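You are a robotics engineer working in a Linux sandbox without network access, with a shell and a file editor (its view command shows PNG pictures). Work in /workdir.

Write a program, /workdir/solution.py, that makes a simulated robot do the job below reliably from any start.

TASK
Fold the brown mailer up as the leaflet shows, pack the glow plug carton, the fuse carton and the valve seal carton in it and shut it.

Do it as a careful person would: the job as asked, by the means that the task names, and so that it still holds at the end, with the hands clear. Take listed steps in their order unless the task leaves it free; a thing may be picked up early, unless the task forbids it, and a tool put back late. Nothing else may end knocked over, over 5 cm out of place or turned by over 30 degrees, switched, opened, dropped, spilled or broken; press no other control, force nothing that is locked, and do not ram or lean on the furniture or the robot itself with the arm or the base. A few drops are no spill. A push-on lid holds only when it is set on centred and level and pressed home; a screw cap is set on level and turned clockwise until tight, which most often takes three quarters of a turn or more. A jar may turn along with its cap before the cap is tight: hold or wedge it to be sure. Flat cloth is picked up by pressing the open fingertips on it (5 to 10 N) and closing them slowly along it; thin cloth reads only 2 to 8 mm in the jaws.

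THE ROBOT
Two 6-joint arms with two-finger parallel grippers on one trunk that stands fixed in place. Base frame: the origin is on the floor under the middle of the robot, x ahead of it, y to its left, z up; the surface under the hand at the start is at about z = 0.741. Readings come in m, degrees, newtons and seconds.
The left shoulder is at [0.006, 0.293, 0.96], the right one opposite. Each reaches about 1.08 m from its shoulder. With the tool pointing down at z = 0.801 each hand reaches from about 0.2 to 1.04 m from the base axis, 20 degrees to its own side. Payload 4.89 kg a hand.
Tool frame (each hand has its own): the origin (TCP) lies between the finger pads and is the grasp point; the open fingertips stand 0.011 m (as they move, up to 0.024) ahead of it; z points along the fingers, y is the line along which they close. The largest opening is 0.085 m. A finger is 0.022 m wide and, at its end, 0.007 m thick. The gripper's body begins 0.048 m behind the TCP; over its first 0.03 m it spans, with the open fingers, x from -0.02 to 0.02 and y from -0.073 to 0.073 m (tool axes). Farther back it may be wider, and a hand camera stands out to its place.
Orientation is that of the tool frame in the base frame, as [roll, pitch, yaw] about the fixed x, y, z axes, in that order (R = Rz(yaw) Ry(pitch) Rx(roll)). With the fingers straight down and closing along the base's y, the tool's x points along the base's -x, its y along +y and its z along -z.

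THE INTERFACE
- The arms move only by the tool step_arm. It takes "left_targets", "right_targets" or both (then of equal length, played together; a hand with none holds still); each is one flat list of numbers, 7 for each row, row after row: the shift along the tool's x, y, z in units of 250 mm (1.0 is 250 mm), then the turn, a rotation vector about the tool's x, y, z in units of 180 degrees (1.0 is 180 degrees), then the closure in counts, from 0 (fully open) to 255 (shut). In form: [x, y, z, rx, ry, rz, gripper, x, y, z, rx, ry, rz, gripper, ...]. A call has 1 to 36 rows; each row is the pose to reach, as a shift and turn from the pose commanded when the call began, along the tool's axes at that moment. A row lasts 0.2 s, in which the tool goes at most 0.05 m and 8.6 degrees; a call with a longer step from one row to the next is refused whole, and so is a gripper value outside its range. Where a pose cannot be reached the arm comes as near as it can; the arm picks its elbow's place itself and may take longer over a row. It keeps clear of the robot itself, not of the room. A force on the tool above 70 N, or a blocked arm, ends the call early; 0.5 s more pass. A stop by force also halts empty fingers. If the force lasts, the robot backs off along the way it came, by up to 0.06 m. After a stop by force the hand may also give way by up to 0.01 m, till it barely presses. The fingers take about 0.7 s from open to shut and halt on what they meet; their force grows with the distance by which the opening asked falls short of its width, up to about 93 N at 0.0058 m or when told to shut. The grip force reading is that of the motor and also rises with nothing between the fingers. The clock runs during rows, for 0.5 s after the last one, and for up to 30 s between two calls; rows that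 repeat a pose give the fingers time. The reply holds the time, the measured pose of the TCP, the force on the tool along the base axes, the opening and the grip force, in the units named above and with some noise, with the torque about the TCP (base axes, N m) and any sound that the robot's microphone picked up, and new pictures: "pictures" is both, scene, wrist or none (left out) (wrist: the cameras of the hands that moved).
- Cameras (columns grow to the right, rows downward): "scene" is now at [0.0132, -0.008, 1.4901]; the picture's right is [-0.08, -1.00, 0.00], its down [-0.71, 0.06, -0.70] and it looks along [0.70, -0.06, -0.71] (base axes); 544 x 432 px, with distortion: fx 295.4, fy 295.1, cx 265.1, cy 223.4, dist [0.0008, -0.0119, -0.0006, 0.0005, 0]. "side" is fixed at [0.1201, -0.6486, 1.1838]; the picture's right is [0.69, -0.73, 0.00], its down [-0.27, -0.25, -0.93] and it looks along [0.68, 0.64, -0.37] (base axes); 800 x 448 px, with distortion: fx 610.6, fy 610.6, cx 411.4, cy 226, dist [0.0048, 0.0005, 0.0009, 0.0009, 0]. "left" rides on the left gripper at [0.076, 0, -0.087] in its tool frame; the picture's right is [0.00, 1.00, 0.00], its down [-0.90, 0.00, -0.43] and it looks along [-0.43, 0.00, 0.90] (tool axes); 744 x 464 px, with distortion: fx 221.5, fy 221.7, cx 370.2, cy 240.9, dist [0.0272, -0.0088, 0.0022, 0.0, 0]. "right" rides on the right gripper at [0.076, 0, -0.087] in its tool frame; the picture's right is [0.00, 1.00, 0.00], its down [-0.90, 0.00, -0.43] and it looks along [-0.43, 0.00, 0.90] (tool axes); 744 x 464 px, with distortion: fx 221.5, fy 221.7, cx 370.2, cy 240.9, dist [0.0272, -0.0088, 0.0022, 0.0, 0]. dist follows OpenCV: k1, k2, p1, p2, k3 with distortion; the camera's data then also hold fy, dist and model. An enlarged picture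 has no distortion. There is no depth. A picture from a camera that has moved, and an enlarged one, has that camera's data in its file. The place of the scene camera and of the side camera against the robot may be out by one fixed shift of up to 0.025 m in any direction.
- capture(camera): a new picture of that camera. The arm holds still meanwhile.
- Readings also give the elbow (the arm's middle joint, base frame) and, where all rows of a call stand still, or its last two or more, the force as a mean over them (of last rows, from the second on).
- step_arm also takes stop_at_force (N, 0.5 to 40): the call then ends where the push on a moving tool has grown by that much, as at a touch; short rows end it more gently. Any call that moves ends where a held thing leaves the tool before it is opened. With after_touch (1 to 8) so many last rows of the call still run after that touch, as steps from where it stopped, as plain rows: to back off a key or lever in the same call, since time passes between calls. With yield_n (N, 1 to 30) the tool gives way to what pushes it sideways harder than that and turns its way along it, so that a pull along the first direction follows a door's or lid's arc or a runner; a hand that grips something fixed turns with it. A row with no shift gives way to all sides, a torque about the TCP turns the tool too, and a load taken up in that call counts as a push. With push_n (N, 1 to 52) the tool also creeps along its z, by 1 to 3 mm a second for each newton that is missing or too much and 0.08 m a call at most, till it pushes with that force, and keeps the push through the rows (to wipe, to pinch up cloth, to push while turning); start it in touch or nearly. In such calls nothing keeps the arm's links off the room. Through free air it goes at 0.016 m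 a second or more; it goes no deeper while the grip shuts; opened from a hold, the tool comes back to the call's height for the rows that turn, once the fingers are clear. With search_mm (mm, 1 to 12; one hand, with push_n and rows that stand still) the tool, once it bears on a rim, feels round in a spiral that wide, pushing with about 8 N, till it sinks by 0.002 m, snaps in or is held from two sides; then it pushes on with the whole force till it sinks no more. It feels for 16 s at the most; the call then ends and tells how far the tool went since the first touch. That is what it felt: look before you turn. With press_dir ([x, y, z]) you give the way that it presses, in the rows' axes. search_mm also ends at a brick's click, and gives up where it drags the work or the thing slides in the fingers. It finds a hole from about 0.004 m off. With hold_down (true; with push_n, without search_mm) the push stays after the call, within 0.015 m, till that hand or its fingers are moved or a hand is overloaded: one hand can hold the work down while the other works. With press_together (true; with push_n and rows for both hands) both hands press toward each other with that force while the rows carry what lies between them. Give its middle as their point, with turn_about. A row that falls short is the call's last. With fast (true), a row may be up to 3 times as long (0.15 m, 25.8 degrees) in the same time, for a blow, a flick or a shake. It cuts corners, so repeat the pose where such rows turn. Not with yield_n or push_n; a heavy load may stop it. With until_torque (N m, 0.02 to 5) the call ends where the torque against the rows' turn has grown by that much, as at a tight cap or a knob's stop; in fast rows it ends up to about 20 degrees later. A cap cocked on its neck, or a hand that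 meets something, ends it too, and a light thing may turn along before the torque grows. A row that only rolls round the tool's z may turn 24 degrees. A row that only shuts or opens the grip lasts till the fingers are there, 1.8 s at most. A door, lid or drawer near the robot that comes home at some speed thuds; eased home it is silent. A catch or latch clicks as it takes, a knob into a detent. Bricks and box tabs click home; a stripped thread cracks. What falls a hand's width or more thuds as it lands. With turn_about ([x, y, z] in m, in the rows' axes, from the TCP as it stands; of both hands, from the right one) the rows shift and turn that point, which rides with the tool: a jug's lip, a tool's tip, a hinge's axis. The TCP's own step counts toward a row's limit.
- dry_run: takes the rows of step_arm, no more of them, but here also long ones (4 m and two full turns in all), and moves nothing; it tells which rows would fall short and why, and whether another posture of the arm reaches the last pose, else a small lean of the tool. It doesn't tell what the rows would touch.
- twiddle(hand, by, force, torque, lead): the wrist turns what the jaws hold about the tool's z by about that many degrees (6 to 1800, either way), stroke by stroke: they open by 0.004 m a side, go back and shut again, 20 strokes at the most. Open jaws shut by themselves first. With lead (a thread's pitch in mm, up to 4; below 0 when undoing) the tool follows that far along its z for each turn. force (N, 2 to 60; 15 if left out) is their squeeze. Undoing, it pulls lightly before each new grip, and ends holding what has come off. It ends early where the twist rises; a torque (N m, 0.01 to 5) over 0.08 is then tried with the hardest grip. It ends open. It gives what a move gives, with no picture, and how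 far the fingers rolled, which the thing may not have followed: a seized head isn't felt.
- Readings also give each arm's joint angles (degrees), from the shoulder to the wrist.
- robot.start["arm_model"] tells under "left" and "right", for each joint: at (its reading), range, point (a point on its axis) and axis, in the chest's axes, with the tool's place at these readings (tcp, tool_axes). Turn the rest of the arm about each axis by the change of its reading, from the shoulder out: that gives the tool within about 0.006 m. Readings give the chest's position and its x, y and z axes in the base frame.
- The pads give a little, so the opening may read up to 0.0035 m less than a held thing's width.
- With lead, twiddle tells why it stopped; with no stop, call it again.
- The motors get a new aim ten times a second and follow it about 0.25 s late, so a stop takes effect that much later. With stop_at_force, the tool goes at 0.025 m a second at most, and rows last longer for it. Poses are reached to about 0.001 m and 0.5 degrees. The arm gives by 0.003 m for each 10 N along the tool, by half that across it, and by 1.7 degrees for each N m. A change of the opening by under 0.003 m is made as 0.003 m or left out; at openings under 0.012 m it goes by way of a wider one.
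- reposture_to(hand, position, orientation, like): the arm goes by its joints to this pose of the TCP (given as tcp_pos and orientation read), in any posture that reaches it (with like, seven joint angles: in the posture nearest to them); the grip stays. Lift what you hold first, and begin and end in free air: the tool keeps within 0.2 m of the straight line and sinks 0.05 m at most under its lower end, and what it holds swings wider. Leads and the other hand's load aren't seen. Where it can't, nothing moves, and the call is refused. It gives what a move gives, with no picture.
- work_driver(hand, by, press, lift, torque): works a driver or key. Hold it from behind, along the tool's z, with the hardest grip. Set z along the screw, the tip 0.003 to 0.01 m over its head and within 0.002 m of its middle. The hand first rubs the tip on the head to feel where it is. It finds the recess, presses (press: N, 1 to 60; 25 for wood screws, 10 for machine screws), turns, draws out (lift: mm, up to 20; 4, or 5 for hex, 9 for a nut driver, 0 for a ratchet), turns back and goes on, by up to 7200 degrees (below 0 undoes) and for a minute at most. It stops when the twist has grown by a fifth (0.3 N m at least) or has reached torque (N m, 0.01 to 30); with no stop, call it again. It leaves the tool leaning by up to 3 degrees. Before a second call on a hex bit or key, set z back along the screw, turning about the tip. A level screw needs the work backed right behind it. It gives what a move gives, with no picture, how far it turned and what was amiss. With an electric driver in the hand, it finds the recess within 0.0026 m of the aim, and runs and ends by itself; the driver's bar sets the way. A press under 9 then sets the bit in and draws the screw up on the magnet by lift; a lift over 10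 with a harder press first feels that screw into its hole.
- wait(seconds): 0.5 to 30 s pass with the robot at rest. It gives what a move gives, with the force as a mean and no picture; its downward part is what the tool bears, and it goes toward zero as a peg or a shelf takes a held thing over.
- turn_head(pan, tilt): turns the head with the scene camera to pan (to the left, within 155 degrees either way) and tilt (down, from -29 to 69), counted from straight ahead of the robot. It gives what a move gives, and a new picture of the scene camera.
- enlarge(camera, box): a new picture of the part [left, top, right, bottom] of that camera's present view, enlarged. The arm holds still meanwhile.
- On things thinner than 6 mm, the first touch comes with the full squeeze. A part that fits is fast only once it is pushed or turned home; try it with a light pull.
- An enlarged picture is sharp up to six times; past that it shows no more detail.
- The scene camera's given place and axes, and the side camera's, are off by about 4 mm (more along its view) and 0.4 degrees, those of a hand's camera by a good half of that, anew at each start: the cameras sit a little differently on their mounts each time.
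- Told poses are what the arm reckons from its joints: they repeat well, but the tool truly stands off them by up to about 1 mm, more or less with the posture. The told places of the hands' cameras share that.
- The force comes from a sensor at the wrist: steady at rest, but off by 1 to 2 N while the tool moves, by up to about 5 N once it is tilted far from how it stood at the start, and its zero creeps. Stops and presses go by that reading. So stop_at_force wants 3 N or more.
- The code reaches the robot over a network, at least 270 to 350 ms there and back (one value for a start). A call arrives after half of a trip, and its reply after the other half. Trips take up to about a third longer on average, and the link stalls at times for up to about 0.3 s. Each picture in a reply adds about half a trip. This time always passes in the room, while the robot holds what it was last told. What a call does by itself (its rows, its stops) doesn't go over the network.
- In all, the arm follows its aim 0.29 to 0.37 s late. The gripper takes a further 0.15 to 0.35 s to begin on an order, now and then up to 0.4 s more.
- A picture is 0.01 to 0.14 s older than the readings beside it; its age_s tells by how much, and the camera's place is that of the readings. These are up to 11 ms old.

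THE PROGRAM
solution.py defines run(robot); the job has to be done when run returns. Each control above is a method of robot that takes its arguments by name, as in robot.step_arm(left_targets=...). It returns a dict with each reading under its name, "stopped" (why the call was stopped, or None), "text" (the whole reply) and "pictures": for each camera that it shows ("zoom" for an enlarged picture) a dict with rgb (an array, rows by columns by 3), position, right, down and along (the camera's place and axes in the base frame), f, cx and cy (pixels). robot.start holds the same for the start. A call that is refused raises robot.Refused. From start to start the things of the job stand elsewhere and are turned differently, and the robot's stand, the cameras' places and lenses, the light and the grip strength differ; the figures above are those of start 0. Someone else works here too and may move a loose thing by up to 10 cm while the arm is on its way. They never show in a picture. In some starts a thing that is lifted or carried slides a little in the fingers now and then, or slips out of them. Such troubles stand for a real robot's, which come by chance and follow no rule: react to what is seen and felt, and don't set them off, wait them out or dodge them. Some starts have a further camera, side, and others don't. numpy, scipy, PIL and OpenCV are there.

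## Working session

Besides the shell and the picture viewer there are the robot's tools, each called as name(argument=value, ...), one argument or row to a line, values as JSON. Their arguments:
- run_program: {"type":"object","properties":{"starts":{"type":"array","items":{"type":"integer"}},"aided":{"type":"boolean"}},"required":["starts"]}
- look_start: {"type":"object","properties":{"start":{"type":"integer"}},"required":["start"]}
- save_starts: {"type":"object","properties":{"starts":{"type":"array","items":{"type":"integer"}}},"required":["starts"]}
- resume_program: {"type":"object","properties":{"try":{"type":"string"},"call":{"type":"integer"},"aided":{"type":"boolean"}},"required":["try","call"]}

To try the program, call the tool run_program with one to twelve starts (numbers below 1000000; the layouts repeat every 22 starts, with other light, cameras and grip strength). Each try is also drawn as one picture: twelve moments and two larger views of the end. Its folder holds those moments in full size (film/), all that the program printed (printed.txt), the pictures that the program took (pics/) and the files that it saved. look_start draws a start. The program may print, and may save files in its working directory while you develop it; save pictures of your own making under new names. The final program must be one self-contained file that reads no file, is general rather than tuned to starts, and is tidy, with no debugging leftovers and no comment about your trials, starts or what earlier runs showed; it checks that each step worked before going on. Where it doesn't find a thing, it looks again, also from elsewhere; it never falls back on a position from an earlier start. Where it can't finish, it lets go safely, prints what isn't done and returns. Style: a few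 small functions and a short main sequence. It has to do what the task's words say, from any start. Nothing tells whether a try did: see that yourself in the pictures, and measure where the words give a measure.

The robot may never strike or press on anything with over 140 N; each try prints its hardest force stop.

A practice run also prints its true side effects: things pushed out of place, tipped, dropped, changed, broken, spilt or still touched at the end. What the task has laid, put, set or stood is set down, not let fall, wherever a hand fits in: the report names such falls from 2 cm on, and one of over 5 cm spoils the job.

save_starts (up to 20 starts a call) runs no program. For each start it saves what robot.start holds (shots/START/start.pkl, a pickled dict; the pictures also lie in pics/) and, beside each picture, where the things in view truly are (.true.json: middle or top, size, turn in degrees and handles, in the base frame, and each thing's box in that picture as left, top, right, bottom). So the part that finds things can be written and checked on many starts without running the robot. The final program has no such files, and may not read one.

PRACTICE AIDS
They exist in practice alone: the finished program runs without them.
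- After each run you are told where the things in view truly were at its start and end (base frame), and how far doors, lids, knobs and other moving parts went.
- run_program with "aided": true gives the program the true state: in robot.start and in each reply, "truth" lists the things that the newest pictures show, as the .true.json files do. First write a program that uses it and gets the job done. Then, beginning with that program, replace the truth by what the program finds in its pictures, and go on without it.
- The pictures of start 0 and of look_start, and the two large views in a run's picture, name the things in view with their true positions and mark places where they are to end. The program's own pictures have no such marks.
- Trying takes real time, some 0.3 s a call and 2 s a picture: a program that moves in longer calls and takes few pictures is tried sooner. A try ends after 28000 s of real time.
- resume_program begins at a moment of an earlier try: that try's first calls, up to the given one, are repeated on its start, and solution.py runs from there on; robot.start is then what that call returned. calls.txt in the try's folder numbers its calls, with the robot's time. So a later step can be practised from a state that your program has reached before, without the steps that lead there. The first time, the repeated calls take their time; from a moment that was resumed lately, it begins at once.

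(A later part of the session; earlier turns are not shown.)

```bash
cd /workdir && cat src/3steps.py | head -420
```

```text
# ---------------------------------------------------------------- holding and moving the mailer

def until(done, step, what, tries=3):
    """Repeat a step until its result is there."""
    for _ in range(tries):
        if done():
            return
        step()
    if not done():
        raise Unfinished(what)


def park(box, *hands):
    """Lift the hands clear, to where their cameras see the mailer."""
    view, ways = Frame(box.arms, (min(box.origin[0], 780), *box.origin[1:]), -90), {}
    for hand in hands:
        pose = view.tip(hand)
        rest = ((SIDE[hand] * 270, -50, 220), aim(15), pose[2])
        ways[hand] = [offset(pose, 0, 0, max(0, 170 - pose[0][2])), rest, rest, rest]
    view.move(ways)
    for hand in hands:
        box.arms.sync(hand)


def press(frame, force, poses, clear=140):
    """Bring the fingertips down on spots, given as poses, and bear on them."""
    poses = {hand: offset(pose, 0, 0, tip_radius(pose[1])) for hand, pose in poses.items()}
    frame.move({hand: [offset(pose, 0, 0, clear)] + [offset(pose, 0, 0, 12)] * 2
                for hand, pose in poses.items()})
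    for hand in poses:
        frame.arms.tare(hand)
    frame.move({hand: [offset(pose, 0, 0, -0.25 * force)] for hand, pose in poses.items()}, step=4)
    frame.arms.bear(force, *poses)


def release(box, *hands):
    box.move({hand: [offset(box.tip(hand), 0, 0, 30)] for hand in hands}, step=10)
    park(box, *hands)


def let_go(box, *hands):
    """Set down what the hands hold, open them and draw them back along their fingers."""
    arms = box.arms
    for hand in hands:
        if arms.holds(hand):
            box.shift(hand, (0, 0, -box.tip(hand)[0][2]), step=4, stop_at_force=4)
        if arms.gripped.pop(hand, 0) or arms.squeeze(hand) > 1.5:
            arms.jaws(hand, min(85, arms.opening(hand) + 15))
        (_, _, height), attitude, _ = box.tip(hand)
        if height < 200:
            box.shift(hand, -90 * attitude[:, 2], step=5, stop_at_force=30)
    park(box, *hands)


def grip_wall(box, hand):
    """Take hold of a finished side wall."""
    side, attitude = SIDE[hand], aim(24)
    box.go(hand, ((side * 190, -60, 150), attitude, 30), ((side * 95, -60, 125), attitude, 30),
           ((side * 95, -40, 88), attitude, 30))
    box.go(hand, ((side * 95, -20, 45), attitude, 30), step=15)
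    box.go(hand, ((side * 95, -20, 42), attitude, 2), step=0.6)
    if not 6 < box.arms.opening(hand) < 14:
        raise Unfinished(f"the {hand} wall is not in the jaws")


def drop_wall(box, hand):
    box.arms.jaws(hand, 30)
    box.shift(hand, (0, -22, 50), step=20)
    box.shift(hand, (SIDE[hand] * 40, -40, 30))
    park(box, hand)


def slide(box, hand, origin, yaw):
    """Move the mailer with the hand that holds it, lifted a little so that it neither catches nor judders."""
    pose = box.tip(hand)
    box.go(hand, offset(pose, 0, 0, 4), step=2)
    box.origin, box.yaw = origin, yaw
    box.go(hand, offset(pose, 0, 0, 4), offset(pose, 0, 0, 3), pose, step=10)


def shove(box, hand, depth):
    """Slide the mailer by its front wall till the floor's middle is so far from the table's edge."""
    def pinch(angle, opening, out=0):
        spot = on_panel("front wall", (0, -95 - out, CARD / 2), {"front wall": angle})
        return spot, aim(90 - angle, -90, 0, SIDE[hand]), opening

    rest = box.folds["front wall"]
    held = max(rest + 3, 68)
    box.go(hand, pinch(rest, 40, 150), pinch(rest, 40, 50))
    box.go(hand, pinch(rest, 40), step=15)
    box.go(hand, pinch(held, 20), *[pinch(held, 1)] * 5)
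    slide(box, hand, box.table.at((box.table.local(box.origin)[0], depth, 0)), box.table.yaw)
    box.go(hand, pinch(held, 1), *[pinch(held, 8)] * 4, *[pinch(rest, 40)] * 3)
    box.go(hand, pinch(rest, 40, 50), step=15)
    park(box, hand)
    box.look()


# ---------------------------------------------------------------- bringing the blank to the table's edge

OVERHANG = 62
NOTCHES = vec((149, -58.5, 0), (149, 58.5, 0), (88, 226, 0))


def safe_depth(swing):
    """How far in a turned blank must lie: a panel that is wholly off the table catches on its edge."""
    depths = [-(vec(*outline) @ (-sin(swing), cos(swing))).max() for *_, outline in PANELS.values()]
    return max(OVERHANG + min(3 * abs(swing), 60), max(depths) + min(abs(swing), 20))


def route(box):
    """Places of the blank on its way: shifted to the work place, then turned square to the table's edge."""
    start = vec(*box.table.local(box.origin)[:2], box.swing())
    swings = np.linspace(start[2] - np.clip(start[2], -5, 5), 0, int(abs(start[2]) / 4) + 1)
    way = [vec(np.clip(start[0], -20, 20), safe_depth(swing), swing) for swing in swings]
    way[:1] = np.linspace(start, way[0], int(np.linalg.norm(way[0] - start) / 10) + 5)
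    return [box.variant(box.table.at((u, v, 0)), start[2] - swing) for u, v, swing in way]


def in_notch(hand, place, notch, camera, clear=1, height=0):
    """Pose with one finger in a notch, touching the table except near its edge; the floor's middle is pinned instead."""
    if not notch.any():
        attitude = aim(30, -35, side=SIDE[hand])
        return Frame(place.arms, place.origin, -90).pose((0, 0, height + tip_radius(attitude)), attitude)
    inward = place.local(vec(*ARM_BASE[hand], place.origin[2])) - notch
    along, outward = vec(cos(camera), sin(camera), 0), np.sign(notch)
    across, finger = outward * (1 - np.abs(along)), notch + (11 + clear) * outward
    lean = np.clip((np.linalg.norm(inward - 21 * across) - WRIST_REACH - 10) / max(4 * unit(inward) @ along, 1), 0, 20)
    height += 11 * sin(lean) + np.interp(place.table.local(place.at(finger))[1], (5, 15), (4, 2))
    return place.pose(finger - 41 * across + (0, 0, height), turn(np.cross(UP, across), 5) @ aim(lean, camera, camera), 60)


def stroke(places, notches):
    """How many of the places the fingers in these notches reach, whether both end pushing, and the hands' rolls."""
    best = 0, False, None
    for ahead in (0, 35):
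        yaw = places[0].yaw + np.clip(places[-1].yaw - places[0].yaw, -ahead, ahead)
        cameras = [90 * round((22 * SIDE[hand] - 180 - yaw) / 90) for hand in HANDS]
        for count, (last, place) in enumerate(zip(places[:1] + places, places), 1):
            left, right = map(in_notch, HANDS, (place, place), notches, cameras)
            pushing = ((place.local(last.at(notches)) - notches)[:, 1] * notches[:, 1] > -1).all()
            room = min(spare_reach("left", left) + 20, spare_reach("right", right) + 20,
                       wrist(left, 130)[1] - wrist(right, 130)[1] - 180)
            if room < 0 or not (pushing or notches[:, 1].prod() <= 0):
                break
            best = max(best, (count, pushing, cameras), key=lambda option: option[:2])
    return best


def plan_drag(box):
    """The longest stroke along the route with both hands in notches, or else a turn about a pinned floor."""
    swing = np.clip(box.swing(), -40, 40)
    pairs = [vec(NOTCHES[a] * (-side, 1, 1), NOTCHES[b] * (side, 1, 1))
             for a, b in ((1, 1), (0, 1), (1, 0), (0, 0), (0, 2), (2, 0)) for side in (1, -1)]
    levers = NOTCHES * [(side * np.sign(swing), 1, 1) for side in (1, -1, 1)]
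    pivots = [np.outer(share, lever) for lever in levers for share in np.eye(2)]
    in_place = [box.variant(box.origin, angle) for angle in np.linspace(0, swing, 11)]
    for places, grips in (route(box), pairs), (in_place, pivots):
        count, _, cameras, notches = max(((*stroke(places, grip), grip) for grip in grips), key=lambda x: x[:2])
        if count >= min(7, len(places)):
            return places[:count], notches, cameras
    raise Unfinished("the blank lies where the hands cannot move it")


def drag_blank(box):
    places, notches, cameras = plan_drag(box)

    def ways(*stops):
        return {hand: [in_notch(hand, place, notch, camera, *gaps) for place, *gaps in stops]
                for hand, notch, camera in zip(HANDS, notches, cameras)}

    def distance(place):
        return sum(np.linalg.norm(way[0][0] - box.arms.goal[hand][0]) for hand, way in ways((place, 1)).items())

    box.arms.move(ways((box, 6, 140), (box, 6, 20)))
    box.arms.move(ways((box, 6), (box, 1)), step=5)
    box.arms.move(ways(*[(place, 1) for place in places]), step=20, stop_at_force=30)
    box.become(min(places, key=distance))
    box.move({hand: [offset(box.tip(hand), *3 * np.sign(notch))] for hand, notch in zip(HANDS, notches)})
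    release(box, *HANDS)
    box.look()


def lay_at_edge(box):
    """Lay the blank square to the table's edge with its front wall overhanging."""
    def done():
        u, v, _ = box.table.local(box.origin)
        return abs(u) < 35 and -6 < v - OVERHANG < 5 and abs(box.swing()) < 1.8
    until(done, lambda: drag_blank(box), "the blank is not at the table's edge", tries=14)


# ---------------------------------------------------------------- front and back walls, ears, side flaps

def rocker(far, near, swing=0):
    """Left hand with one fingertip over the floor and one over the front wall, each at its height."""
    tilt = turn((cos(-135), sin(-135), 0), np.degrees(np.arcsin((near - far) / 86.5)))
    attitude = turn(UP, swing) @ tilt @ aim(50, -135, -135)
    return vec(-72, -35, CARD + tip_radius(attitude) + far) - 43.25 * attitude[:, 1], attitude, 80


def under_lid(angle, v=262, *attitude):
    spot = np.interp(angle, (45, 90), (45, 60)), v
    return behind("back wall", spot, {"back wall": angle}, aim(*attitude or (58, -22)))


def get_under_lid(box):
    """See-saw the blank on the table's edge, put a finger under its far end and pin the floor."""
    edge = box.variant(box.at((0, OVERHANG - box.table.local(box.origin)[1], 0)))
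    start = under_lid(max(12.5, box.folds["back wall"] - 12))
    edge.move({"left": [rocker(120, 110), rocker(30, 10), rocker(30, 10)],
               "right": [offset(start, 145, 0, 110), offset(start, 145, 0, 8)]})
    box.arms.tare("left")
    flat = box.folds["back wall"] < 22
    if flat:
        edge.go("left", rocker(11, -13), step=3)
    box.go("right", offset(start, 15, 0, 0), step=20)
    if flat:
        edge.go("left", rocker(2, -12), step=2)
    edge.go("left", rocker(-5, 3), rocker(-5, 3, 8), rocker(-5, 3, 16), step=4)
    box.go("right", start, step=8)
    edge.go("left", *[rocker(-5, 3, swing) for swing in (24, 32, 40)], rocker(-7, -7, 45), step=4)
    box.arms.bear(30, "left")


def fold_back_wall(box):
    if box.folds["back wall"] < 8:
        lay_at_edge(box)
    get_under_lid(box)
    keys = vec((95, 262, 58, -22, -90), (108, 240, 40, -10, -60), (120, 200, 22, 10, -30),
               (126, 150, 15, 20, -15), (130, 110, 15, 20, -15)).T

    def over(angle):
        return under_lid(angle, *[np.interp(angle, keys[0], key) for key in keys[1:]])

    box.sweep("right", over, max(14, box.folds["back wall"] - 12), 105, 22)
    box.sweep("right", over, 105, 148, 22)
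    box.go("right", under_lid(133, 125, 15, 20, -15), under_lid(115, 150, 30, 0, -50),
           under_lid(95, 170, 55, 0), under_lid(62, 175, 60, 15), step=15)
    box.shift("right", (130, 0, 0))
    box.shift("left", (0, 0, 25), step=10)
    box.shift("left", (0, -30, 30))
    park(box, *HANDS)
    box.look({"back wall": 73, "lid": 0})


def fold_front_wall(box):
    attitude = aim(48, -135, -135)

    def under(angle):
        return behind("front wall", (-50, -108), {"front wall": angle}, attitude)

    box.go("left", ((-50, -147, 110), attitude), ((-50, -147, 20), attitude))
    press(box, 32, {"right": ((45, 26, CARD), aim(6), 60)})
    box.go("left", ((-50, -147, -32), attitude), ((-50, -108, -32), attitude), step=12)
    box.sweep("left", under, -25, 148, 32)
    box.sweep("left", under, 148, 55, 9)
    box.shift("left", (-20, -20, 30))
    park(box, "left")
    release(box, "right")
    box.look({"front wall": 68})


def fold_ear(box, hand, end):
    side, name, angles = SIDE[hand], f"{hand} {end} ear", range(0, 151, 30)
    v, leans, towards = {"back": (80, (50, 50, 48, 45, 35, 25), (25, 5, -10, -18, -30, -50)),
                         "front": (-80, (50, 48, 45, 40, 25, 14), (-25, -10, 0, 10, 25, 60))}[end]

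    def against(angle, gap=0):
        attitude = aim(np.interp(angle, angles, leans), np.interp(angle, angles, towards), side=side)
        return behind(name, (side * 137, v), {"front wall": 75, "back wall": 75, name: angle}, attitude, gap)

    start = against(0, 22)
    box.go(hand, offset(start, side * 45, 0, 130), offset(start, side * 45, 0, 10))
    box.go(hand, start, step=20)
    box.sweep(hand, against, -6, 158, 26, step=8)
    box.sweep(hand, against, 158, 60, 8)
    box.shift(hand, (side * 45, 0, 80))


def fold_ears(box, hand):
    def open_ends():
        return [end for end in ("back", "front") if box.folds[f"{hand} {end} ear"] < 68]

    def step():
        for end in open_ends():
            fold_ear(box, hand, end)
        park(box, hand)
        box.look({hand + " back ear": 80, hand + " front ear": 80})
    until(lambda: not open_ends(), step, f"the {hand} ears are not folded in")


def crease_side(box, hand):
    """Lift a side flap by the corner that overhangs the table, so that it stays off the table."""
    side, name = SIDE[hand], hand + " outer wall"
    attitude = aim(50, -39, -70, side)

    def under(angle):
        return behind(name, (side * 152, -42), {name: angle}, attitude)

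    start = ((side * 150, -42, -46), attitude)
    box.go(hand, offset(start, side * 30, -35, 140), offset(start, side * 30, -35, 35))
    box.go(hand, offset(start, side * 20, -22, 8), start, step=12)
    box.sweep(hand, under, -28, 90, 25)
    box.sweep(hand, under, 90, 30, 8)
    box.shift(hand, (side * 35, -36, 20))
    park(box, hand)
    box.look({name: 41})


def prepare_side(box, hand):
    """Fold one side's ears in and raise its flap, while the other hand bears on the floor."""
    holder, side = OTHER[hand], SIDE[hand]
    until(lambda: 2 < box.table.local(box.at((side * 150, 0, 0)))[1] < 18, lambda: shove(box, holder, 10),
          f"the {hand} flap does not overhang the table")
    press(box, 28, {holder: ((-side * 38, 8, CARD), aim(15, 0, 0, -side), 30)})
    fold_ears(box, hand)
    until(lambda: box.folds[hand + " outer wall"] > 33, lambda: crease_side(box, hand), f"the {hand} flap lies flat")
    release(box, holder)
    box.look()


def prepare_sides(box):
    for hand in HANDS:
        prepare_side(box, hand)
    until(lambda: box.table.local(box.origin)[1] > 70, lambda: shove(box, "left", 95), "the mailer overhangs")


# ---------------------------------------------------------------- side walls

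def draw_walls_up(box, hand):
    """Bear on one side's ears and pinch them together, which stands the front and back walls up."""
    side = SIDE[hand]

    def on_ears(share):
        return (side * (101 - 7 * share), 0, 67 - 13 * share), aim(0, 0, 0, side), 85 - 64 * share

    box.go(hand, offset(on_ears(0), 0, 0, 100), offset(on_ears(0), 0, 0, 18))
    box.go(hand, on_ears(0), step=4)
    box.sweep(hand, on_ears, 0, 0.7, 6)


def roll_side(box, hand):
    """Stand a side flap up, bend it over the ears and swing its end down inside."""
    side, attitude = SIDE[hand], aim(28)

    def outside(angle):
        return (side * (143.3 + 143.7 * cos(angle)), 15, 143.7 * sin(angle) - 16.5), attitude, 62

    def over(angle):
        return ((side * (135.8 - 54 * sin(angle) + 1.5 * cos(angle)), 15, 75.5 + 54 * cos(angle) + 1.5 * sin(angle)),
                attitude, 62)

    def inside(angle):
        radius = np.interp(angle, (0, 60, 85), (42, 58, 53))
        inner, outer = 91.6 - radius * cos(angle) - 1.5 * sin(angle), np.interp(angle, (15, 40), (112, 101))
        return (side * (inner + outer) / 2, 15, 75.5 - radius * sin(angle) + 1.5 * cos(angle)), attitude, outer - inner

    rest = box.folds[hand + " outer wall"] - 5
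    box.go(hand, offset(outside(rest), side * 15, 0, 110), offset(outside(rest), side * 15, 0, -5))
    box.sweep(hand, outside, rest, 88, 14)
    box.sweep(hand, over, 0, 90, 18)
    box.sweep(hand, inside, 0, 85, 17)


def latch_side(box, hand):
    """Pinch the double wall flat and press it down until both its tabs have clicked into their slots."""
    arms = box.arms
    latched = arms.clicks + 2

    def on_wall(height, opening):
        return (SIDE[hand] * 95, 15, height), aim(28), opening

    for _ in range(4):
        box.go(hand, on_wall(24, 9), *[on_wall(25, 0)] * 5)
        arms.jaws(hand, 9.3)
        arms.tare(hand)
        for height in range(11, -12, -4):
            box.go(hand, on_wall(height, 9.3), step=2)
            if arms.load(hand) > (35 if arms.clicks >= latched else 50):
                break
        box.go(hand, on_wall(15, 9.3), step=5)
        if arms.clicks >= latched:
            break
    opening = 24 if arms.clicks >= latched else 70
    box.go(hand, on_wall(17, 24), on_wall(30, opening), step=5)
    box.go(hand, on_wall(90, opening), step=15)
    park(box, hand)
    return arms.clicks >= latched


def close_side(box, hand):
    roll_side(box, hand)
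    clicked = latch_side(box, hand)
    wall = {f"{hand} {part}": 90 for part in SIDE_PARTS}
    box.expect(wall, loose=False)
    box.expect({"front wall": 88, "back wall": 88})
    box.look({hand + " outer wall": 90})
    if not clicked or box.folds[hand + " outer wall"] < 80:
        raise Unfinished(f"the {hand} wall is not locked")
    box.expect(wall, loose=False)
    box.locked.add(hand)


def close_right_side(box):
    draw_walls_up(box, "left")
    box.expect({"front wall": 83, "back wall": 85})
    box.look()
    close_side(box, "right")
    release(box, "left")
    box.look()


def close_left_side(box):
    grip_wall(box, "right")
    box.look()
    close_side(box, "left")
    drop_wall(box, "right")
    box.look()
```

```bash
cd /workdir && sed -n 420,700p src/3steps.py; cat src/4main.py
```

```text
def close_sides(box):
    if "right" not in box.locked:
        close_right_side(box)
    if "left" not in box.locked:
        close_left_side(box)


# ---------------------------------------------------------------- cartons

CLEAR_OF_WINGS = 68


def astride(height, opening):
    return (0, 0, height), aim(15), min(opening, 85)


def draw_nearer(carton, line, hand, distance):
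    """Hook the fingertips behind a far carton, with the camera on top, and draw it along the line toward the arm."""
    slant = carton.yaw - line.yaw
    tip = vec(0, 26 + 0.5 / np.max(np.abs([sin(slant), cos(slant)]) / carton.shape[:2]), 13)
    lean = np.clip(-spare_reach(hand, line.pose(tip, aim())) / 4, 30, 58)
    hook, turning = (tip, aim(lean, -90, 80, -SIDE[hand])), ((0, -100 - distance, 200), aim(15, -90, 0, -SIDE[hand]))
    line.go(hand, turning, offset(hook, 0, -90, 130), offset(hook, 0, -20, 32))
    if not line.go(hand, offset(hook, 0, 0, 20), hook, step=5, stop_at_force=5) or line.tip(hand)[0][2] < 21:
        line.shift(hand, (0, -distance, 0), step=10, stop_at_force=8)
    line.shift(hand, (0, 0, 50), step=10)
    line.go(hand, turning)


def close_gently(arms, hand):
    """Close in by the jaws' smallest stroke till it falls short: asked for a millimetre less, they crush a carton."""
    free = arms.opening(hand)
    for start in (1.6, 1.95, 2.3) * 8:
        arms.move({hand: [(*arms.goal[hand][:2], free + extra) for extra in (6, start)]})
        before = arms.opening(hand)
        arms.jaws(hand, free - 0.5)
        free = min(free, arms.opening(hand))
        if arms.squeeze(hand) > 4 or 0.8 < before - arms.opening(hand) < 2.15:
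            break
    arms.gripped[hand] = free


def take(carton, hand):
    """Look at a carton from close by, grip it and lift it. Tells whether it is held."""
    arms, planned = carton.arms, carton.variant(carton.origin)
    carton.go(hand, offset(astride(200, 85), 0, -35, 0), astride(60, 85), astride(60, 85))
    seen = carton.look(hand)
    carton.yaw = planned.yaw + wrap(carton.yaw - planned.yaw, 180)
    if not seen or np.linalg.norm(carton.origin - planned.origin) > 15 or abs(carton.yaw - planned.yaw) > 20:
        return False
    width, _, height = carton.shape
    carton.go(hand, astride(height + 10, width + 20))
    if carton.go(hand, astride(7, width + 20), step=4, stop_at_force=5):
        return False
    carton.go(hand, astride(6, width + 5), step=0.15)
    close_gently(arms, hand)
    carton.shift(hand, (0, 0, 30), step=10)
    return arms.holds(hand) and arms.opening(hand) > width - 6


def carry(frame, hand, *way):
    for pose in way:
        if frame.arms.holds(hand):
            frame.go(hand, (*pose, frame.arms.goal[hand][2]), step=30)


def set_down(frame, hand, pose, short=0):
    """Lower the held carton, at first so far short of its place, until it touches; then let go."""
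    carry(frame, hand, offset(pose, 0, -short, 28))
    if not frame.arms.holds(hand):
        return False
    held = (*pose, frame.arms.goal[hand][2])
    frame.go(hand, offset(held, 0, -short, 5), offset(held, 0, 0, 3), offset(held, 0, 0, -2), step=3, stop_at_force=4)
    frame.arms.jaws(hand, frame.arms.gripped.pop(hand) + 6)
    frame.shift(hand, -85 * pose[1][:, 2], step=20)
    return True


def handle(carton, box, deliver):
    """One go at getting hold of a carton and delivering it; ends with a look at the result."""
    hand = "left" if carton.origin[1] > box.origin[1] else "right"
    outward = carton.origin[:2] - ARM_BASE[hand]
    line = Frame(box.arms, carton.origin, np.degrees(np.arctan2(outward[1], outward[0])) - 90)
    carton.yaw = line.yaw + wrap(carton.yaw - line.yaw, 180)
    spare = spare_reach(hand, carton.pose(*astride(0, 85)))
    if spare < -15:
        draw_nearer(carton, line, hand, 15 - spare)
    elif take(carton, hand):
        deliver(hand)
    if hand in box.arms.gripped:
        let_go(box, hand)
    park(box, hand)
    look_for_cartons(box)


def clear_way(box):
    """Set aside the cartons that lie where the blank has to go, or that the raised lid would screen."""
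    def gaps(points):
        swept = np.vstack([place.at(OUTLINE) for place in route(box)])
        return np.minimum(cdist(points, swept).min(axis=1), np.abs(box.table.local(points)[:, 0]) - 200)

    def in_way():
        return [carton for carton in box.cartons if gaps(carton.footprint()).min() < 18]

    def aside(carton, hand):
        others = [other.origin for other in box.cartons if other is not carton]
        spots = box.table.spots(80, 240, 20).reshape(-1, 3)
        spots = spots[np.linalg.norm(spots[:, :2] - ARM_BASE[hand], axis=1) < WRIST_REACH]
        room = np.min([gaps(spots) - carton.shape.max() / 2 - 35, cdist(spots, others).min(axis=1) - 115,
                       SIDE[hand] * box.table.local(spots)[:, 0] - 320], axis=0)
        spot = spots[np.argmax(10 * np.minimum(room, 0) - np.linalg.norm(spots - carton.origin, axis=1))]
        set_down(box.table, hand, (box.table.local(spot) + (0, 0, 6), aim(15)))

    def step():
        carton = in_way()[0]
        handle(carton, box, lambda hand: aside(carton, hand))
    look_for_cartons(box)
    until(lambda: not in_way(), step, "a carton lies in the blank's way", tries=9)


def put_in(box, hand, pose, short=0):
    """Bring the held carton low to the mailer's side, then over the wall and down."""
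    beside = vec(SIDE[hand] * 240, -20, 36), pose[1]
    carry(box, hand, beside)
    box.look()
    carry(box, hand, offset(beside, 0, 0, 62), (vec(0.7 * pose[0][0], -14, 98), pose[1]))
    return set_down(box, hand, pose, short)


def nudge(box, hand, spot, way, distance):
    """Push a carton over the mailer's floor, at a spot on its side, with the shut fingertips."""
    attitude, way = aim(5), vec(*way, 0)
    start = vec(*spot, CARD + 6) - (tip_radius(attitude, way) + 5) * way, attitude
    box.go(hand, *[offset(start, 0, 0, 90)] * 4, offset(start, 0, 0, 35))
    box.go(hand, start, offset(start, *(distance + 5) * way), step=4, stop_at_force=5)
    box.shift(hand, -3 * way)
    box.shift(hand, (0, -10, 85), step=20)


def pack_glow_plug(box, hand):
    """It lies along the back wall."""
    width = box.cartons[0].shape[0]
    if put_in(box, hand, ((0, 0, CARD + 5), aim(15, 0, 0, SIDE[hand]))):
        nudge(box, hand, (0, -width / 2), (0, 1), 54 - width / 2)


def pack_fuse(box, hand):
    """It lies lengthwise at the front right, just clear of the lid's wing."""
    length = box.cartons[1].shape[0]
    if put_in(box, hand, ((48 - length / 2, -8, CARD + 5), aim(15))):
        nudge(box, hand, (48 - length, -8), (1, 0), CLEAR_OF_WINGS - 48)


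def pack_valve_seal(box, hand):
    """It lies crosswise at the front left, a finger away from the fuse carton; the hand tilts away from the wall."""
    plug, fuse, seal = (carton.shape for carton in box.cartons)
    left = CLEAR_OF_WINGS - fuse[0] - 11 - seal[0]
    tilt = max(0, -54 - left)
    spot = left + seal[0] / 2, 53 - plug[0] - seal[1] / 2, CARD + 5 + seal[0] / 2 * sin(tilt)
    put_in(box, hand, (spot, turn((0, 1, 0), tilt) @ aim(15)), short=6)


def pack(box):
    look_for_cartons(box)
    for carton, deliver in zip(box.cartons, (pack_glow_plug, pack_fuse, pack_valve_seal)):
        until(lambda: carton.packed, lambda: handle(carton, box, lambda hand: deliver(box, hand)),
              f"the {carton.name} carton is not packed", tries=7)


# ---------------------------------------------------------------- lid

def fold_tuck_flap(box):
    """Pinch the flap with the left hand and bend it forward."""
    def pinch(lid, flap, opening=1, out=0):
        folds = {"back wall": 90, "lid": lid, "tuck flap": flap}
        return on_panel("tuck flap", (-48, 257 + out, CARD / 2), folds), aim(lid + flap, -90, 180), opening

    rest = box.folds["lid"], box.folds["tuck flap"]
    box.go("left", ((-200, 0, 265), aim(0, 0, 180), 50), pinch(*rest, 50, 60))
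    box.go("left", pinch(*rest, 50), step=15)
    box.go("left", pinch(*rest))
    box.sweep("left", lambda k: pinch(*np.array(rest) * (1 - k) + vec(-32, 112) * k), 0, 1, 15)
    box.sweep("left", lambda k: pinch(-32 + 40 * k, 112 - 54 * k), 0, 1, 9)
    box.go("left", pinch(8, 58, 40))
    box.go("left", pinch(5, 58, 40, 70), step=15)
    park(box, "left")
    box.look({"tuck flap": 56})


def fold_wing(box, hand):
    """Sweep a wing inward with one finger while the other backs the lid."""
    side, attitude = SIDE[hand], aim(55, 0, 0, SIDE[hand])

    def around(angle, gap=0):
        off = 1.5 + 6.3 * sin(angle) + 3.25 * abs(cos(angle)) + gap
        v = 59.75 - 38 * sin(angle) + off * cos(angle)
        opening = np.interp(angle, (90, 130), (62, 58 - v))
        return (side * (87.2 + 38 * cos(angle) + off * sin(angle)), v + opening / 2, 108), attitude, opening

    start = around(0, 22)
    box.go(hand, offset(start, side * 70, 0, 110), offset(start, side * 70, 0, 30))
    box.go(hand, start, step=20)
    box.sweep(hand, around, 0, 168, 27, step=8)
    box.arms.robot.wait(seconds=4)
    box.go(hand, ((side * 58, 25, 108), attitude, 78), ((side * 125, 25, 118), attitude, 78), step=8)
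    box.shift(hand, (side * 40, 0, 40))
    park(box, hand)
    box.look({hand + " lid wing": 95})


def fold_lid_flaps(box):
    grip_wall(box, "right")
    slide(box, "right", box.table.at((box.table.origin[1] - 170, 100, 0)), -90)
    box.look()
    until(lambda: box.folds["tuck flap"] > 45, lambda: fold_tuck_flap(box), "the tuck flap is not folded")
    until(lambda: box.folds["left lid wing"] > 80, lambda: fold_wing(box, "left"), "the left wing is not folded")
    drop_wall(box, "right")
    box.look()
    grip_wall(box, "left")
    box.look()
    until(lambda: box.folds["right lid wing"] > 80, lambda: fold_wing(box, "right"), "the right wing is not folded")
    drop_wall(box, "left")
    box.look()


def straddle(lid, flap, on_flap, on_lid):
    """Left hand with one fingertip on the flap and one on the lid, so far from the crease between them."""
    folds = {"back wall": 90, "lid": lid, "tuck flap": flap}
    near, far = on_panel("tuck flap", (5, 235.2 + on_flap, 0), folds), on_panel("lid", (5, 235.2 - on_lid, 0), folds)
    span = far - near
    return (near + far) / 2, aim(np.degrees(np.arctan2(span[2], span[1])), -90, 180), np.linalg.norm(span)


def shut_lid(box):
    """Keep the flap bent in while the lid comes down, then press the lid home."""
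    lid = max(0, box.folds["lid"] - 2)

    def above(height):
        return on_panel("lid", (5, 240 + height, 8), {"back wall": 90, "lid": lid}), aim(lid, -90, 180), 70

    box.go("left", ((-200, 0, 260), aim(0, 0, 180), 70), above(60))
    box.go("left", above(0), step=8)
    lid = min(lid, 30)
    box.go("left", straddle(lid, 100, 40, 16), straddle(lid, 112, 40, 22), step=4)
    box.sweep("left", lambda angle: straddle(angle, 112 + angle / 10, 40, 22 + angle / 6), lid, 60, 20)
    box.go("left", straddle(66, 100, 30, 30), straddle(70, 70, 30, 30), straddle(80, 35, 28, 30),
           straddle(90, 0, 25, 30), straddle(94, 0, 25, 30), step=4)
    release(box, "left")
    box.look({"lid": 91, "tuck flap": 90})


def shut(box):
    rim = ((92, 20, 72), aim(42, 0))
    box.go("right", offset(rim, 70, 0, 50))
    press(box, 22, {"right": rim}, clear=25)
    box.look()
    until(lambda: box.folds["lid"] > 85 and box.folds["tuck flap"] > 80, lambda: shut_lid(box), "the lid is not shut")
    release(box, "right")
    box.look()


# ---------------------------------------------------------------- the job

def feel_table(box):
    """Take the table's height from a touch on the blank."""
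    hand = "left" if box.origin[1] > 0 else "right"
    spot = Frame(box.arms, box.origin, -90)
    spot.go(hand, ((0, 0, 150), aim(15)), ((0, 0, 22), aim(15)), ((0, 0, 22), aim(15)))
    box.arms.tare(hand)
    if not spot.shift(hand, (0, 0, -40), step=2.5, stop_at_force=5):
        raise Unfinished("the table is not where it was seen")
    box.arms.bear(8, hand)
    place, attitude = box.arms.measured(hand)
    box.origin[2] = place[2] + attitude[2, 2] * tip_reach(0) - tip_radius(attitude) - CARD
    release(box, hand)


def survey(box):
    """Find the blank and the table, and true the cameras on the blank's outline."""
    arms = box.arms
    look_round(arms, box.find_flat, "the mailer")
    feel_table(box)
    views = look_round(arms, lambda views: box.follow(views) > 0.4, "the mailer")
    above = Frame(arms, (min(box.origin[0], 800), *box.origin[1:]), -90)
    above.move({hand: [((SIDE[hand] * 150, 0, 200), aim(15, 0, 0, SIDE[hand]), 85)] * 3 for hand in HANDS})
    views += [arms.cameras[hand].view() for hand in HANDS]
    park(box, *HANDS)
    mounts = [unknown for camera in arms.cameras.values() for unknown in camera.unknowns()]
    box.fit(box.sights(views + box.views()), [(vars(box), "scale", 0.02), *mounts], blurs=(8, 4, 2, 1.5))
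    box.table = Table(arms, (610, 0, box.origin[2]), -90)
    look_round(arms, box.table.find, "the table's edge")
    elbow_room = np.clip(box.table.origin[0] - 550, 0, 50)
    box.table.work_at(np.clip(box.origin[1], -elbow_room, elbow_room))
    box.cartons = [Carton(box.table, name) for name in CARTONS]


def raise_walls(box):
    until(lambda: box.folds["back wall"] > 64, lambda: fold_back_wall(box), "the back wall is not raised")
    until(lambda: box.folds["front wall"] > 62, lambda: fold_front_wall(box), "the front wall is not raised")


def persist(stage, box):
    """Do a stage; after a mishap let go, see how the mailer stands and go on from there."""
    for _ in range(2):
        try:
            return stage(box)
        except Unfinished as mishap:
            print(f"Trying again, since {mishap}.")
        let_go(box, *HANDS)
        look_round(box.arms, lambda views: box.follow(views, box.free_creases(), WIDE) > 0.3, "the mailer")
    stage(box)


def run(robot):
    box = Mailer(Arms(robot), (830, 0, TABLE_HEIGHT))
    job = {"folding the mailer": (survey, clear_way, raise_walls, prepare_sides, close_sides),
           "packing the cartons": (pack,),
           "shutting the mailer": (fold_lid_flaps, shut)}
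    try:
        for part in list(job):
            for stage in job[part]:
                persist(stage, box)
            del job[part]
    except (Unfinished, robot.Refused) as trouble:
        print(f"Not done: {', '.join(job)} ({trouble}).")
        with contextlib.suppress(Unfinished, robot.Refused):
            let_go(box, *HANDS)
```

```bash
cd /workdir && cat src/2vision.py
```

```text
# ---------------------------------------------------------------- seeing

def grid(*axes):
    return np.stack(np.meshgrid(*axes, indexing="ij"), axis=-1).astype(float)


def span(reach, step):
    return step * np.arange(-(reach // step), reach // step + 1)


def sample(image, pixels):
    """An image's values at pixels; NaN outside it."""
    spots = np.float32(pixels).reshape(len(pixels), -1, 2)
    values = cv2.remap(image, spots, None, cv2.INTER_LINEAR, borderValue=(np.nan,) * 4)
    return values.reshape(pixels.shape[:-1] + image.shape[2:])


class Camera:
    """A camera with its colour cast and the error of its mount (shift and turn in its own axes)."""

    def __init__(self, arms, name):
        self.arms, self.name, self.cast, self.error, self.last = arms, name, np.ones(3), np.zeros(6), None

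    def view(self):
        self.last = View(self, self.arms.robot.capture(camera=self.name)["pictures"][self.name])
        return self.last

    def close_up(self, points):
        """An enlarged view of points, for a camera that has not moved since its last view."""
        pixels, size = self.last.project(points), self.last.rgb.shape[1::-1]
        corners = np.clip([pixels.min(axis=0) - 10, pixels.max(axis=0) + 10], 0, size)
        reply = self.arms.robot.enlarge(camera=self.name, box=corners.astype(int).ravel().tolist())
        return View(self, reply["pictures"]["zoom"])

    def unknowns(self):
        spreads = (12, 12, 12, 0.4, 0.4, 0.4) if self.name == "scene" else (2, 2, 2.5, 0.25, 0.25, 0.25)
        return [(self.error, k, spread) for k, spread in enumerate(spreads)]


class View:
    def __init__(self, camera, picture):
        self.camera, self.rgb = camera, np.float32(picture["rgb"])
        self.position = 1000 * vec(*picture["position"])
        self.axes = np.column_stack([picture[axis] for axis in ("right", "down", "along")])
        self.focal, self.centre = vec(picture["f"], picture.get("fy", picture["f"])), vec(picture["cx"], picture["cy"])
        self.distortion = picture.get("dist", np.zeros(5))

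    def eye(self):
        return self.position + self.axes @ self.camera.error[:3]

    def project(self, points):
        rays = (points - self.eye()) @ (self.axes @ turn(self.camera.error[3:], 1))
        flat = rays[..., :2] / np.maximum(rays[..., 2:], 1)
        k1, k2, p1, p2, k3 = self.distortion
        r2 = np.minimum(flat[..., :1] ** 2 + flat[..., 1:] ** 2, 4.5)
        stretch = 1 + r2 * (k1 + r2 * (k2 + r2 * k3)) + 2 * (flat @ (p2, p1))[..., None]
        return (flat * stretch + r2 * (p2, p1)) * self.focal + self.centre

    def at(self, image, points):
        return sample(image, self.project(points))

    def colours(self):
        return cv2.GaussianBlur(self.rgb, (0, 0), 0.7) / np.float32(self.camera.cast)

    def balance(self, points):
        """Take the camera's colour cast from points that lie mostly on the grey table."""
        colours = self.at(self.rgb, points).reshape(-1, 3)
        tints = colours[colours.mean(axis=1) > 45]
        tints /= tints.mean(axis=1, keepdims=True)
        warmth = tints[:, 0] - tints[:, 2]
        self.camera.cast = np.median(tints[warmth < np.percentile(warmth, 60)], axis=0)


def edges_of(faces):
    """Start and end of every edge of some convex faces, and the normal of its face."""
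    counts = list(map(len, faces))
    starts, ends = np.vstack(faces), np.vstack([part for face in faces for part in (face[1:], face[:1])])
    first = np.cumsum([0] + counts[:-1])
    normals = unit(np.cross(ends[first] - starts[first], ends[first + 1] - starts[first + 1]))
    return starts, ends, np.repeat(normals, counts, axis=0), first


def cover(edges, eye, rays):
    """How far behind a face's plane the ends of rays lie, at the most, of the faces in their line of sight."""
    starts, ends, normals, first = edges
    sides = rays @ np.cross(starts - eye, ends - eye).T
    meets = np.minimum.reduceat(sides, first, axis=1) * np.maximum.reduceat(sides, first, axis=1) > 0
    planes = np.sum((starts - eye) * normals, axis=1)[first]
    return np.where(meets, (rays @ normals[first].T - planes) * np.sign(planes), -np.inf).max(axis=1)


class Sight:
    """The short pieces of a thing's edges that one view shows, and what the picture holds across them."""

    def __init__(self, thing, view):
        self.thing, self.view, self.colours, self.mask = thing, view, view.colours(), thing.mask(view)

    def pick(self, edges):
        starts, ends, normals, first = edges
        eye, lengths = self.view.eye(), np.linalg.norm(ends - starts, axis=1)
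        counts = np.round(lengths / self.thing.piece).astype(int)
        edge = np.repeat(np.arange(len(starts)), counts)
        share = ((np.arange(len(edge)) - (np.cumsum(counts) - counts)[edge] + 0.5) / counts[edge])[:, None]
        along = unit(ends - starts)[edge]
        outward = np.cross(along, normals[edge])
        rays = starts[edge] + share * (ends - starts)[edge] - eye
        beyond, within = (cover(edges, eye, rays + way * outward) for way in (5, -4))
        shown = (beyond < -1.5) & (within < 1) & np.isfinite(self.view.at(self.mask, eye + rays))
        self.edge, self.share, self.free = edge[shown], share[shown], np.isinf(beyond[shown])
        facing = -np.sum(unit(rays) * normals[edge], axis=1, keepdims=True)[shown]
        self.lift = self.thing.thickness / 2 * np.clip(3 * facing, -1, 1)
        points = self.points(edges)
        self.pixels = self.view.project(points)
        self.along = self.view.project(points + along[shown]) - self.pixels
        normal = unit(self.along[:, ::-1] * (1, -1))
        sideways = unit(np.cross(along, rays))[shown]
        sideways *= np.where(np.sum(sideways * outward[shown], axis=1, keepdims=True) < 0, -1, 1)
        self.across = normal * np.sum(normal * (self.view.project(points + sideways) - self.pixels), axis=1)[:, None]
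        self.grain = 1 / np.linalg.norm(self.across, axis=1)
        return shown.any()

    def points(self, edges):
        starts, ends, normals = (part[self.edge] for part in edges[:3])
        return starts + self.share * (ends - starts) + self.lift * normals

    def shifts(self, edges):
        """How far outward the pieces seem to move, in millimetres, if the edges lie like this."""
        return np.sum((self.view.project(self.points(edges)) - self.pixels) * self.across, axis=1) * self.grain ** 2

    def strength(self, offsets):
        """How much the picture looks like each piece's edge at offsets outward from it, from 0 to 1."""
        def profile(image, pixels):
            steps = (offsets + pixels * np.maximum(self.grain, 0.6)[:, None])[..., None, None]
            spread = np.linspace(-0.4, 0.4, 5)[:, None] * self.thing.piece * self.along[:, None, None]
            return sample(image, self.pixels[:, None, None] + steps * self.across[:, None, None] + spread).mean(axis=2)
        inner, outer = profile(self.colours, -1), profile(self.colours, 1)
        change = np.linalg.norm((inner - outer) @ vec((0.33, 1.5, 0), (0.33, 0, 1), (0.33, -1.5, -1)), axis=-1)
        light = (profile(self.colours, -3) + profile(self.colours, 3)).mean(axis=-1) + 30
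        contrast = change ** 2 / (change ** 2 + (0.08 * light) ** 2)
        ending = np.clip(profile(self.mask, -3) - profile(self.mask, 3), -0.3, 0.7)
        return np.nan_to_num(contrast * (0.3 + ending * self.free[:, None])), np.nan_to_num(change)


class Thing(Frame):
    """Something on the table that is found by laying the edges of its faces over pictures."""

    def sights(self, views):
        return [Sight(self, view) for view in views]

    def visible(self, sights):
        edges = edges_of(self.faces())
        return [sight for sight in sights if sight.pick(edges)]

    def agreement(self, sights):
        """For each visible piece of edge, how well the pictures bear it out."""
        offsets = span(4, 1)
        return np.concatenate([[0]] + [(sight.strength(offsets)[0] * np.exp(-offsets ** 2 / 18)).max(axis=1)
                                       for sight in self.visible(sights)])

    def score(self, sights):
        return np.sum(self.agreement(sights) - 0.15)

    def variant(self, origin, turned=0):
        other = copy.copy(self)
        other.origin, other.yaw, other.shape = vec(*origin), self.yaw + turned, self.shape.copy()
        return other

    def become(self, variant):
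        self.origin, self.yaw, self.shape = variant.origin, variant.yaw, variant.shape

    def search(self, sights, reach, swing, step):
        """The variant, on a coarse grid of places round this one, whose outline fits best."""
        shifts, options = grid(span(reach, step), span(reach, step), [0]).reshape(-1, 1, 3), {}
        radius = np.linalg.norm(np.vstack(self.faces()).std(axis=0))
        for turned in span(swing, np.degrees(1.2 * step / radius)):
            other = self.variant(self.origin, turned)
            votes = -np.linalg.norm(shifts[:, 0], axis=1) / reach
            for sight in other.visible(sights):
                some = np.flatnonzero(sight.free)[::2]
                if len(some):
                    pixels = sight.view.project(sight.points(edges_of(other.faces()))[some] + shifts)
                    inner, outer = (sample(sight.mask, pixels + way * step * sight.across[some]) for way in (-1, 1))
                    votes += np.nansum(inner - outer, axis=1)
            other.origin += shifts[votes.argmax(), 0]
            options[other] = votes.max()
        return max(options, key=options.get)

    def fit(self, sights, unknowns=(), blurs=(6, 2.5, 1.5)):
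        """Adjust the place, and unknowns given as (holder, key, spread), till the edges lie on the pictures' edges."""
        unknowns = [(self.origin, 0, 15), (self.origin, 1, 15), (vars(self), "yaw", 8), *unknowns]
        total = np.zeros(len(unknowns))
        for widest in blurs:
            seen, offsets = self.visible(sights), span(2.5 * widest + 1, 0.5)
            if not seen:
                return
            strength, change = map(np.vstack, zip(*[sight.strength(offsets) for sight in seen]))
            peaks = strength * (change >= maximum_filter1d(change, 5, mode="constant", cval=np.inf)) + 1e-9
            noise = 1 + (0.4 * np.concatenate([sight.grain for sight in seen])) ** 2
            slopes = []
            for holder, key, spread in unknowns:
                holder[key] += spread / 100
                edges = edges_of(self.faces())
                slopes.append(100 * np.concatenate([sight.shifts(edges) for sight in seen]))
                holder[key] -= spread / 100
            slopes, step = np.array(slopes), np.zeros(len(unknowns))
            for blur in np.geomspace(widest, 0.5, 15):
                near = peaks * np.exp(-(offsets - (step @ slopes)[:, None]) ** 2 / (2 * (noise + blur ** 2))[:, None])
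                targets = near ** 2 @ offsets / (np.sum(near ** 2, axis=1) + 1e-30)
                weighted = slopes * 0.3 * near.max(axis=1) / (noise + blur ** 2)
                step = np.linalg.solve(weighted @ slopes.T + np.eye(len(step)), weighted @ targets - total)
            total += step
            for (holder, key, spread), amount in zip(unknowns, step):
                holder[key] += spread * amount

    def keep_best(self, sights, rivals):
        """Fit this thing and some variants of it, and take over one that fits clearly better."""
        for thing in (self, *rivals):
            thing.fit(sights, thing.unknowns())
        self.become(max((self, *rivals), key=lambda thing: thing.score(sights) + 2 * (thing is self)))


class Table(Thing):
    """The table top; its origin is the work place on its near edge, and its shape is its left and right end and depth."""
    piece, thickness, shape = 30, 0, vec(-600, 600, 730)

    def faces(self):
        left, right, depth = self.shape
        return [self.at(np.insert(strip(left, right, 0, depth), 2, 0, axis=1))]

    def mask(self, view):
        red, green, blue = cv2.split(view.colours())
        return np.clip(1.3 - 8 * np.abs(red - blue) / (green + 30), 0, 1) * np.clip(green / 25 - 1.4, 0, 1)

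    def edge_contrast(self, views):
        """How much lighter it is just inside the near edge than just outside."""
        points = self.at(grid(span(520, 8), (-2, 2), [0])[:, :, 0])
        light = np.log(8 + np.vstack([view.at(view.rgb, points).mean(axis=2) for view in views]))
        return np.nanmean(np.clip(light[:, 1] - light[:, 0], -0.6, 0.6))

    def find(self, views):
        sights = self.sights(views)
        rough = self.search(sights, 240, 15, 20)
        rough.fit(sights, [(rough.shape, k, 25) for k in range(3)], blurs=(20, 10, 5))
        options = [rough.variant(rough.at((0, v, 0)), turned) for v in span(16, 1) for turned in span(1.5, 0.15)]
        self.become(max(options, key=lambda table: table.edge_contrast(views)))
        return self.edge_contrast(views) > 0.15

    def work_at(self, y):
        along = (y - self.origin[1]) / sin(self.yaw)
        self.origin, self.shape = self.at((along, 0, 0)), self.shape - (along, along, 0)

    def spots(self, margin, depth, step):
        across = np.arange(self.shape[0] + margin, self.shape[1] - margin, step)
        return self.at(grid(across, np.arange(margin, depth, step), [0])[:, :, 0])


CARTONS = {"glow plug": (48, 85, (30, 106, 18)), "fuse": (2, 60, (70, 45, 16)), "valve seal": (140, 20, (50, 62, 17))}


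class Carton(Thing):
    """A carton with its hue, least chroma and usual shape; it is gripped across the first of its three sizes."""
    piece, thickness, packed = 8, 0, False

    def __init__(self, table, name):
        super().__init__(table.arms, table.origin, table.yaw)
        self.name, (self.hue, self.chroma, self.usual) = name, CARTONS[name]

    def faces(self):
        foot, top = (self.at(np.insert(strip(-0.5, 0.5, -0.5, 0.5), 2, z, axis=1) * self.shape) for z in (0, 1))
        return [top] + [vec(foot[k - 1], foot[k], top[k], top[k - 1]) for k in range(4)]

    def footprint(self):
        return self.at(grid(span(0.5, 0.5), span(0.5, 0.25), [0]).reshape(-1, 3) * self.shape)

    def unknowns(self):
        return [(self.shape, k, 0.06 * size) for k, size in enumerate(self.usual)]

    def tint(self, view, palest=0.25, chroma=0):
        hue, saturation, value = cv2.split(cv2.cvtColor(view.colours(), cv2.COLOR_RGB2HSV))
        tests = 3 - np.abs(wrap(hue - self.hue)) / 7, 6 * (saturation - palest), value / 25 - 0.6
        return np.clip(tests, 0, 1).prod(axis=0) * (saturation * value > chroma)

    def mask(self, view):
        return np.clip(self.tint(view, 0.08) + np.maximum(view.colours().max(axis=2) / 35 - 4.5, 0), 0, 1)

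    def measure(self, views, centre, reach):
        sights, self.shape = self.sights(views), vec(*self.usual)
        rival = self.variant(centre).search(sights, reach, 90, 4)
        self.keep_best(sights, [rival, rival.variant(rival.origin, 90).search(sights, 12, 0, 3)])
        return self.agreement(sights).mean()

    def find(self, views, box):
        """Find the carton by its colour, on the table or else in the mailer."""
        spots = box.table.spots(15, 460, 5)
        tops, inside = spots + (0, 0, 12), box.at(grid(span(70, 2), span(48, 2), [20]))
        tints = [view.at(self.tint(view), tops) * box.leaves_free(view, tops) for view in views]
        evidence = cv2.GaussianBlur(np.nansum(tints, axis=0), (0, 0), 4)
        if evidence.max() > 0.25 and self.measure(views, spots.reshape(-1, 3)[evidence.argmax()], 36) > 0.25:
            return True
        self.area = np.nansum([view.at(self.tint(view, chroma=self.chroma), inside) for view in views])
        self.packed = len(box.locked) == 2 and self.area > 120
        return self.packed

    def look(self, hand):
        return self.measure([self.arms.cameras[hand].view()], self.origin, 20) > 0.45


NEAR, WIDE = (110, 20, 8), (300, 60, 10)


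class Mailer(Thing):
    """The mailer; its shape holds the angle of each panel's crease, and the loose creases are followed by eye."""
    piece, thickness = 16, CARD

    def __init__(self, arms, origin):
        super().__init__(arms, origin, -90)
        self.shape, self.loose, self.locked = dict.fromkeys(PANELS, 0.0), set(), set()
        self.table, self.cartons = None, []

    @property
    def folds(self):
        return self.shape

    def swing(self):
        """The turn that would set it square to the table's edge."""
        return wrap(self.table.yaw - self.yaw)

    def faces(self):
        return [self.at(on_panel(name, CORNERS[name], self.folds)) for name in PANELS]

    def unknowns(self):
        return [(self.folds, name, 5) for name in PANELS if name in self.loose]

    def mask(self, view):
        red, _, blue = cv2.split(view.colours())
        return np.clip(7 * (red - blue) / (red + 30) - 0.3, 0, 1)

    def leaves_free(self, view, points):
        rays = points.reshape(-1, 3) - view.eye()
        return np.isinf(cover(edges_of(self.faces()), view.eye(), rays)).reshape(points.shape[:-1])

    def free_creases(self):
        parts = [f"{hand} {part}" for hand in HANDS if hand not in self.locked for part in SIDE_PARTS[:3]]
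        walls = [] if self.locked else ["back wall", "front wall"]
        return [*walls, *parts, "lid", "tuck flap", "left lid wing", "right lid wing"]

    def expect(self, folds, loose=True):
        self.folds.update(folds)
        self.loose = self.loose | set(folds) if loose else self.loose - set(folds)

    def scan(self, sights, name):
        """Try a crease at all its angles."""
        expected, scores = self.folds[name], {}
        for angle in range(-8, 116, 4):
            self.folds[name] = angle
            scores[angle] = self.score(sights) - min(abs(angle - expected) / 15, 1.5)
        self.folds[name] = max(scores, key=scores.get)

    def follow(self, views, creases=(), region=NEAR):
        """Bring the model up to date with some views; tells how well they bear it out."""
        sights = self.sights(views)
        self.keep_best(sights, [self.search(sights, *region)])
        for name in creases:
            self.scan(sights, name)
        self.fit(sights, self.unknowns(), blurs=(3, 1.5))
        return self.agreement(sights).mean()

    def views(self, *more_faces):
        scene, *hands = self.arms.cameras.values()
        return [scene.close_up(np.vstack([*self.faces(), *more_faces]))] + [camera.view() for camera in hands]

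    def look(self, worked=()):
        """See where the mailer is, and how the creases just worked on stand; these come with their usual angles."""
        before = self.faces()
        for region in NEAR, WIDE, NEAR:
            self.expect(worked)
            known = self.origin.copy()
            if self.follow(self.views(*before), worked, region) > 0.25 and np.linalg.norm(self.origin - known) < 25:
                return
        raise Unfinished("the mailer is not to be seen where it was")

    def find_flat(self, views):
        """The first search, which also finds the cameras' colour casts and the table's rough height."""
        for view in views:
            view.balance(self.origin + grid(span(180, 8), span(450, 8), [0]))
        sights = self.sights(views)
        blank = self.search(sights[1:], 360, 180, 12)
        blank.fit(sights, [(blank.origin, 2, 10), *views[0].camera.unknowns()], blurs=(10, 6, 2.5))
        found = blank.agreement(sights).mean() > 0.45
        if found:
            self.become(blank)
        return found


def look_round(arms, found, what):
    """Look over the table from one standpoint after another till something is found; gives the last views."""
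    for ahead, apart, lean in ((560, 200, 22), (690, 370, 15), (640, 130, 15)):
        above = Frame(arms, (ahead, 0, TABLE_HEIGHT + 330), -90)
        above.move({hand: [((SIDE[hand] * apart, 0, 0), aim(lean), 85)] * 3 for hand in HANDS})
        views = [camera.view() for camera in arms.cameras.values()]
        if found(views):
            return views
    raise Unfinished(f"{what} is not to be seen")


def look_for_cartons(box):
    missing = [carton for carton in box.cartons if not carton.packed]

    def found(views):
        if box.follow(views) > 0.25:
            missing[:] = [carton for carton in missing if not carton.find(views, box)]
        return not missing
    look_round(box.arms, found, "a carton")
```

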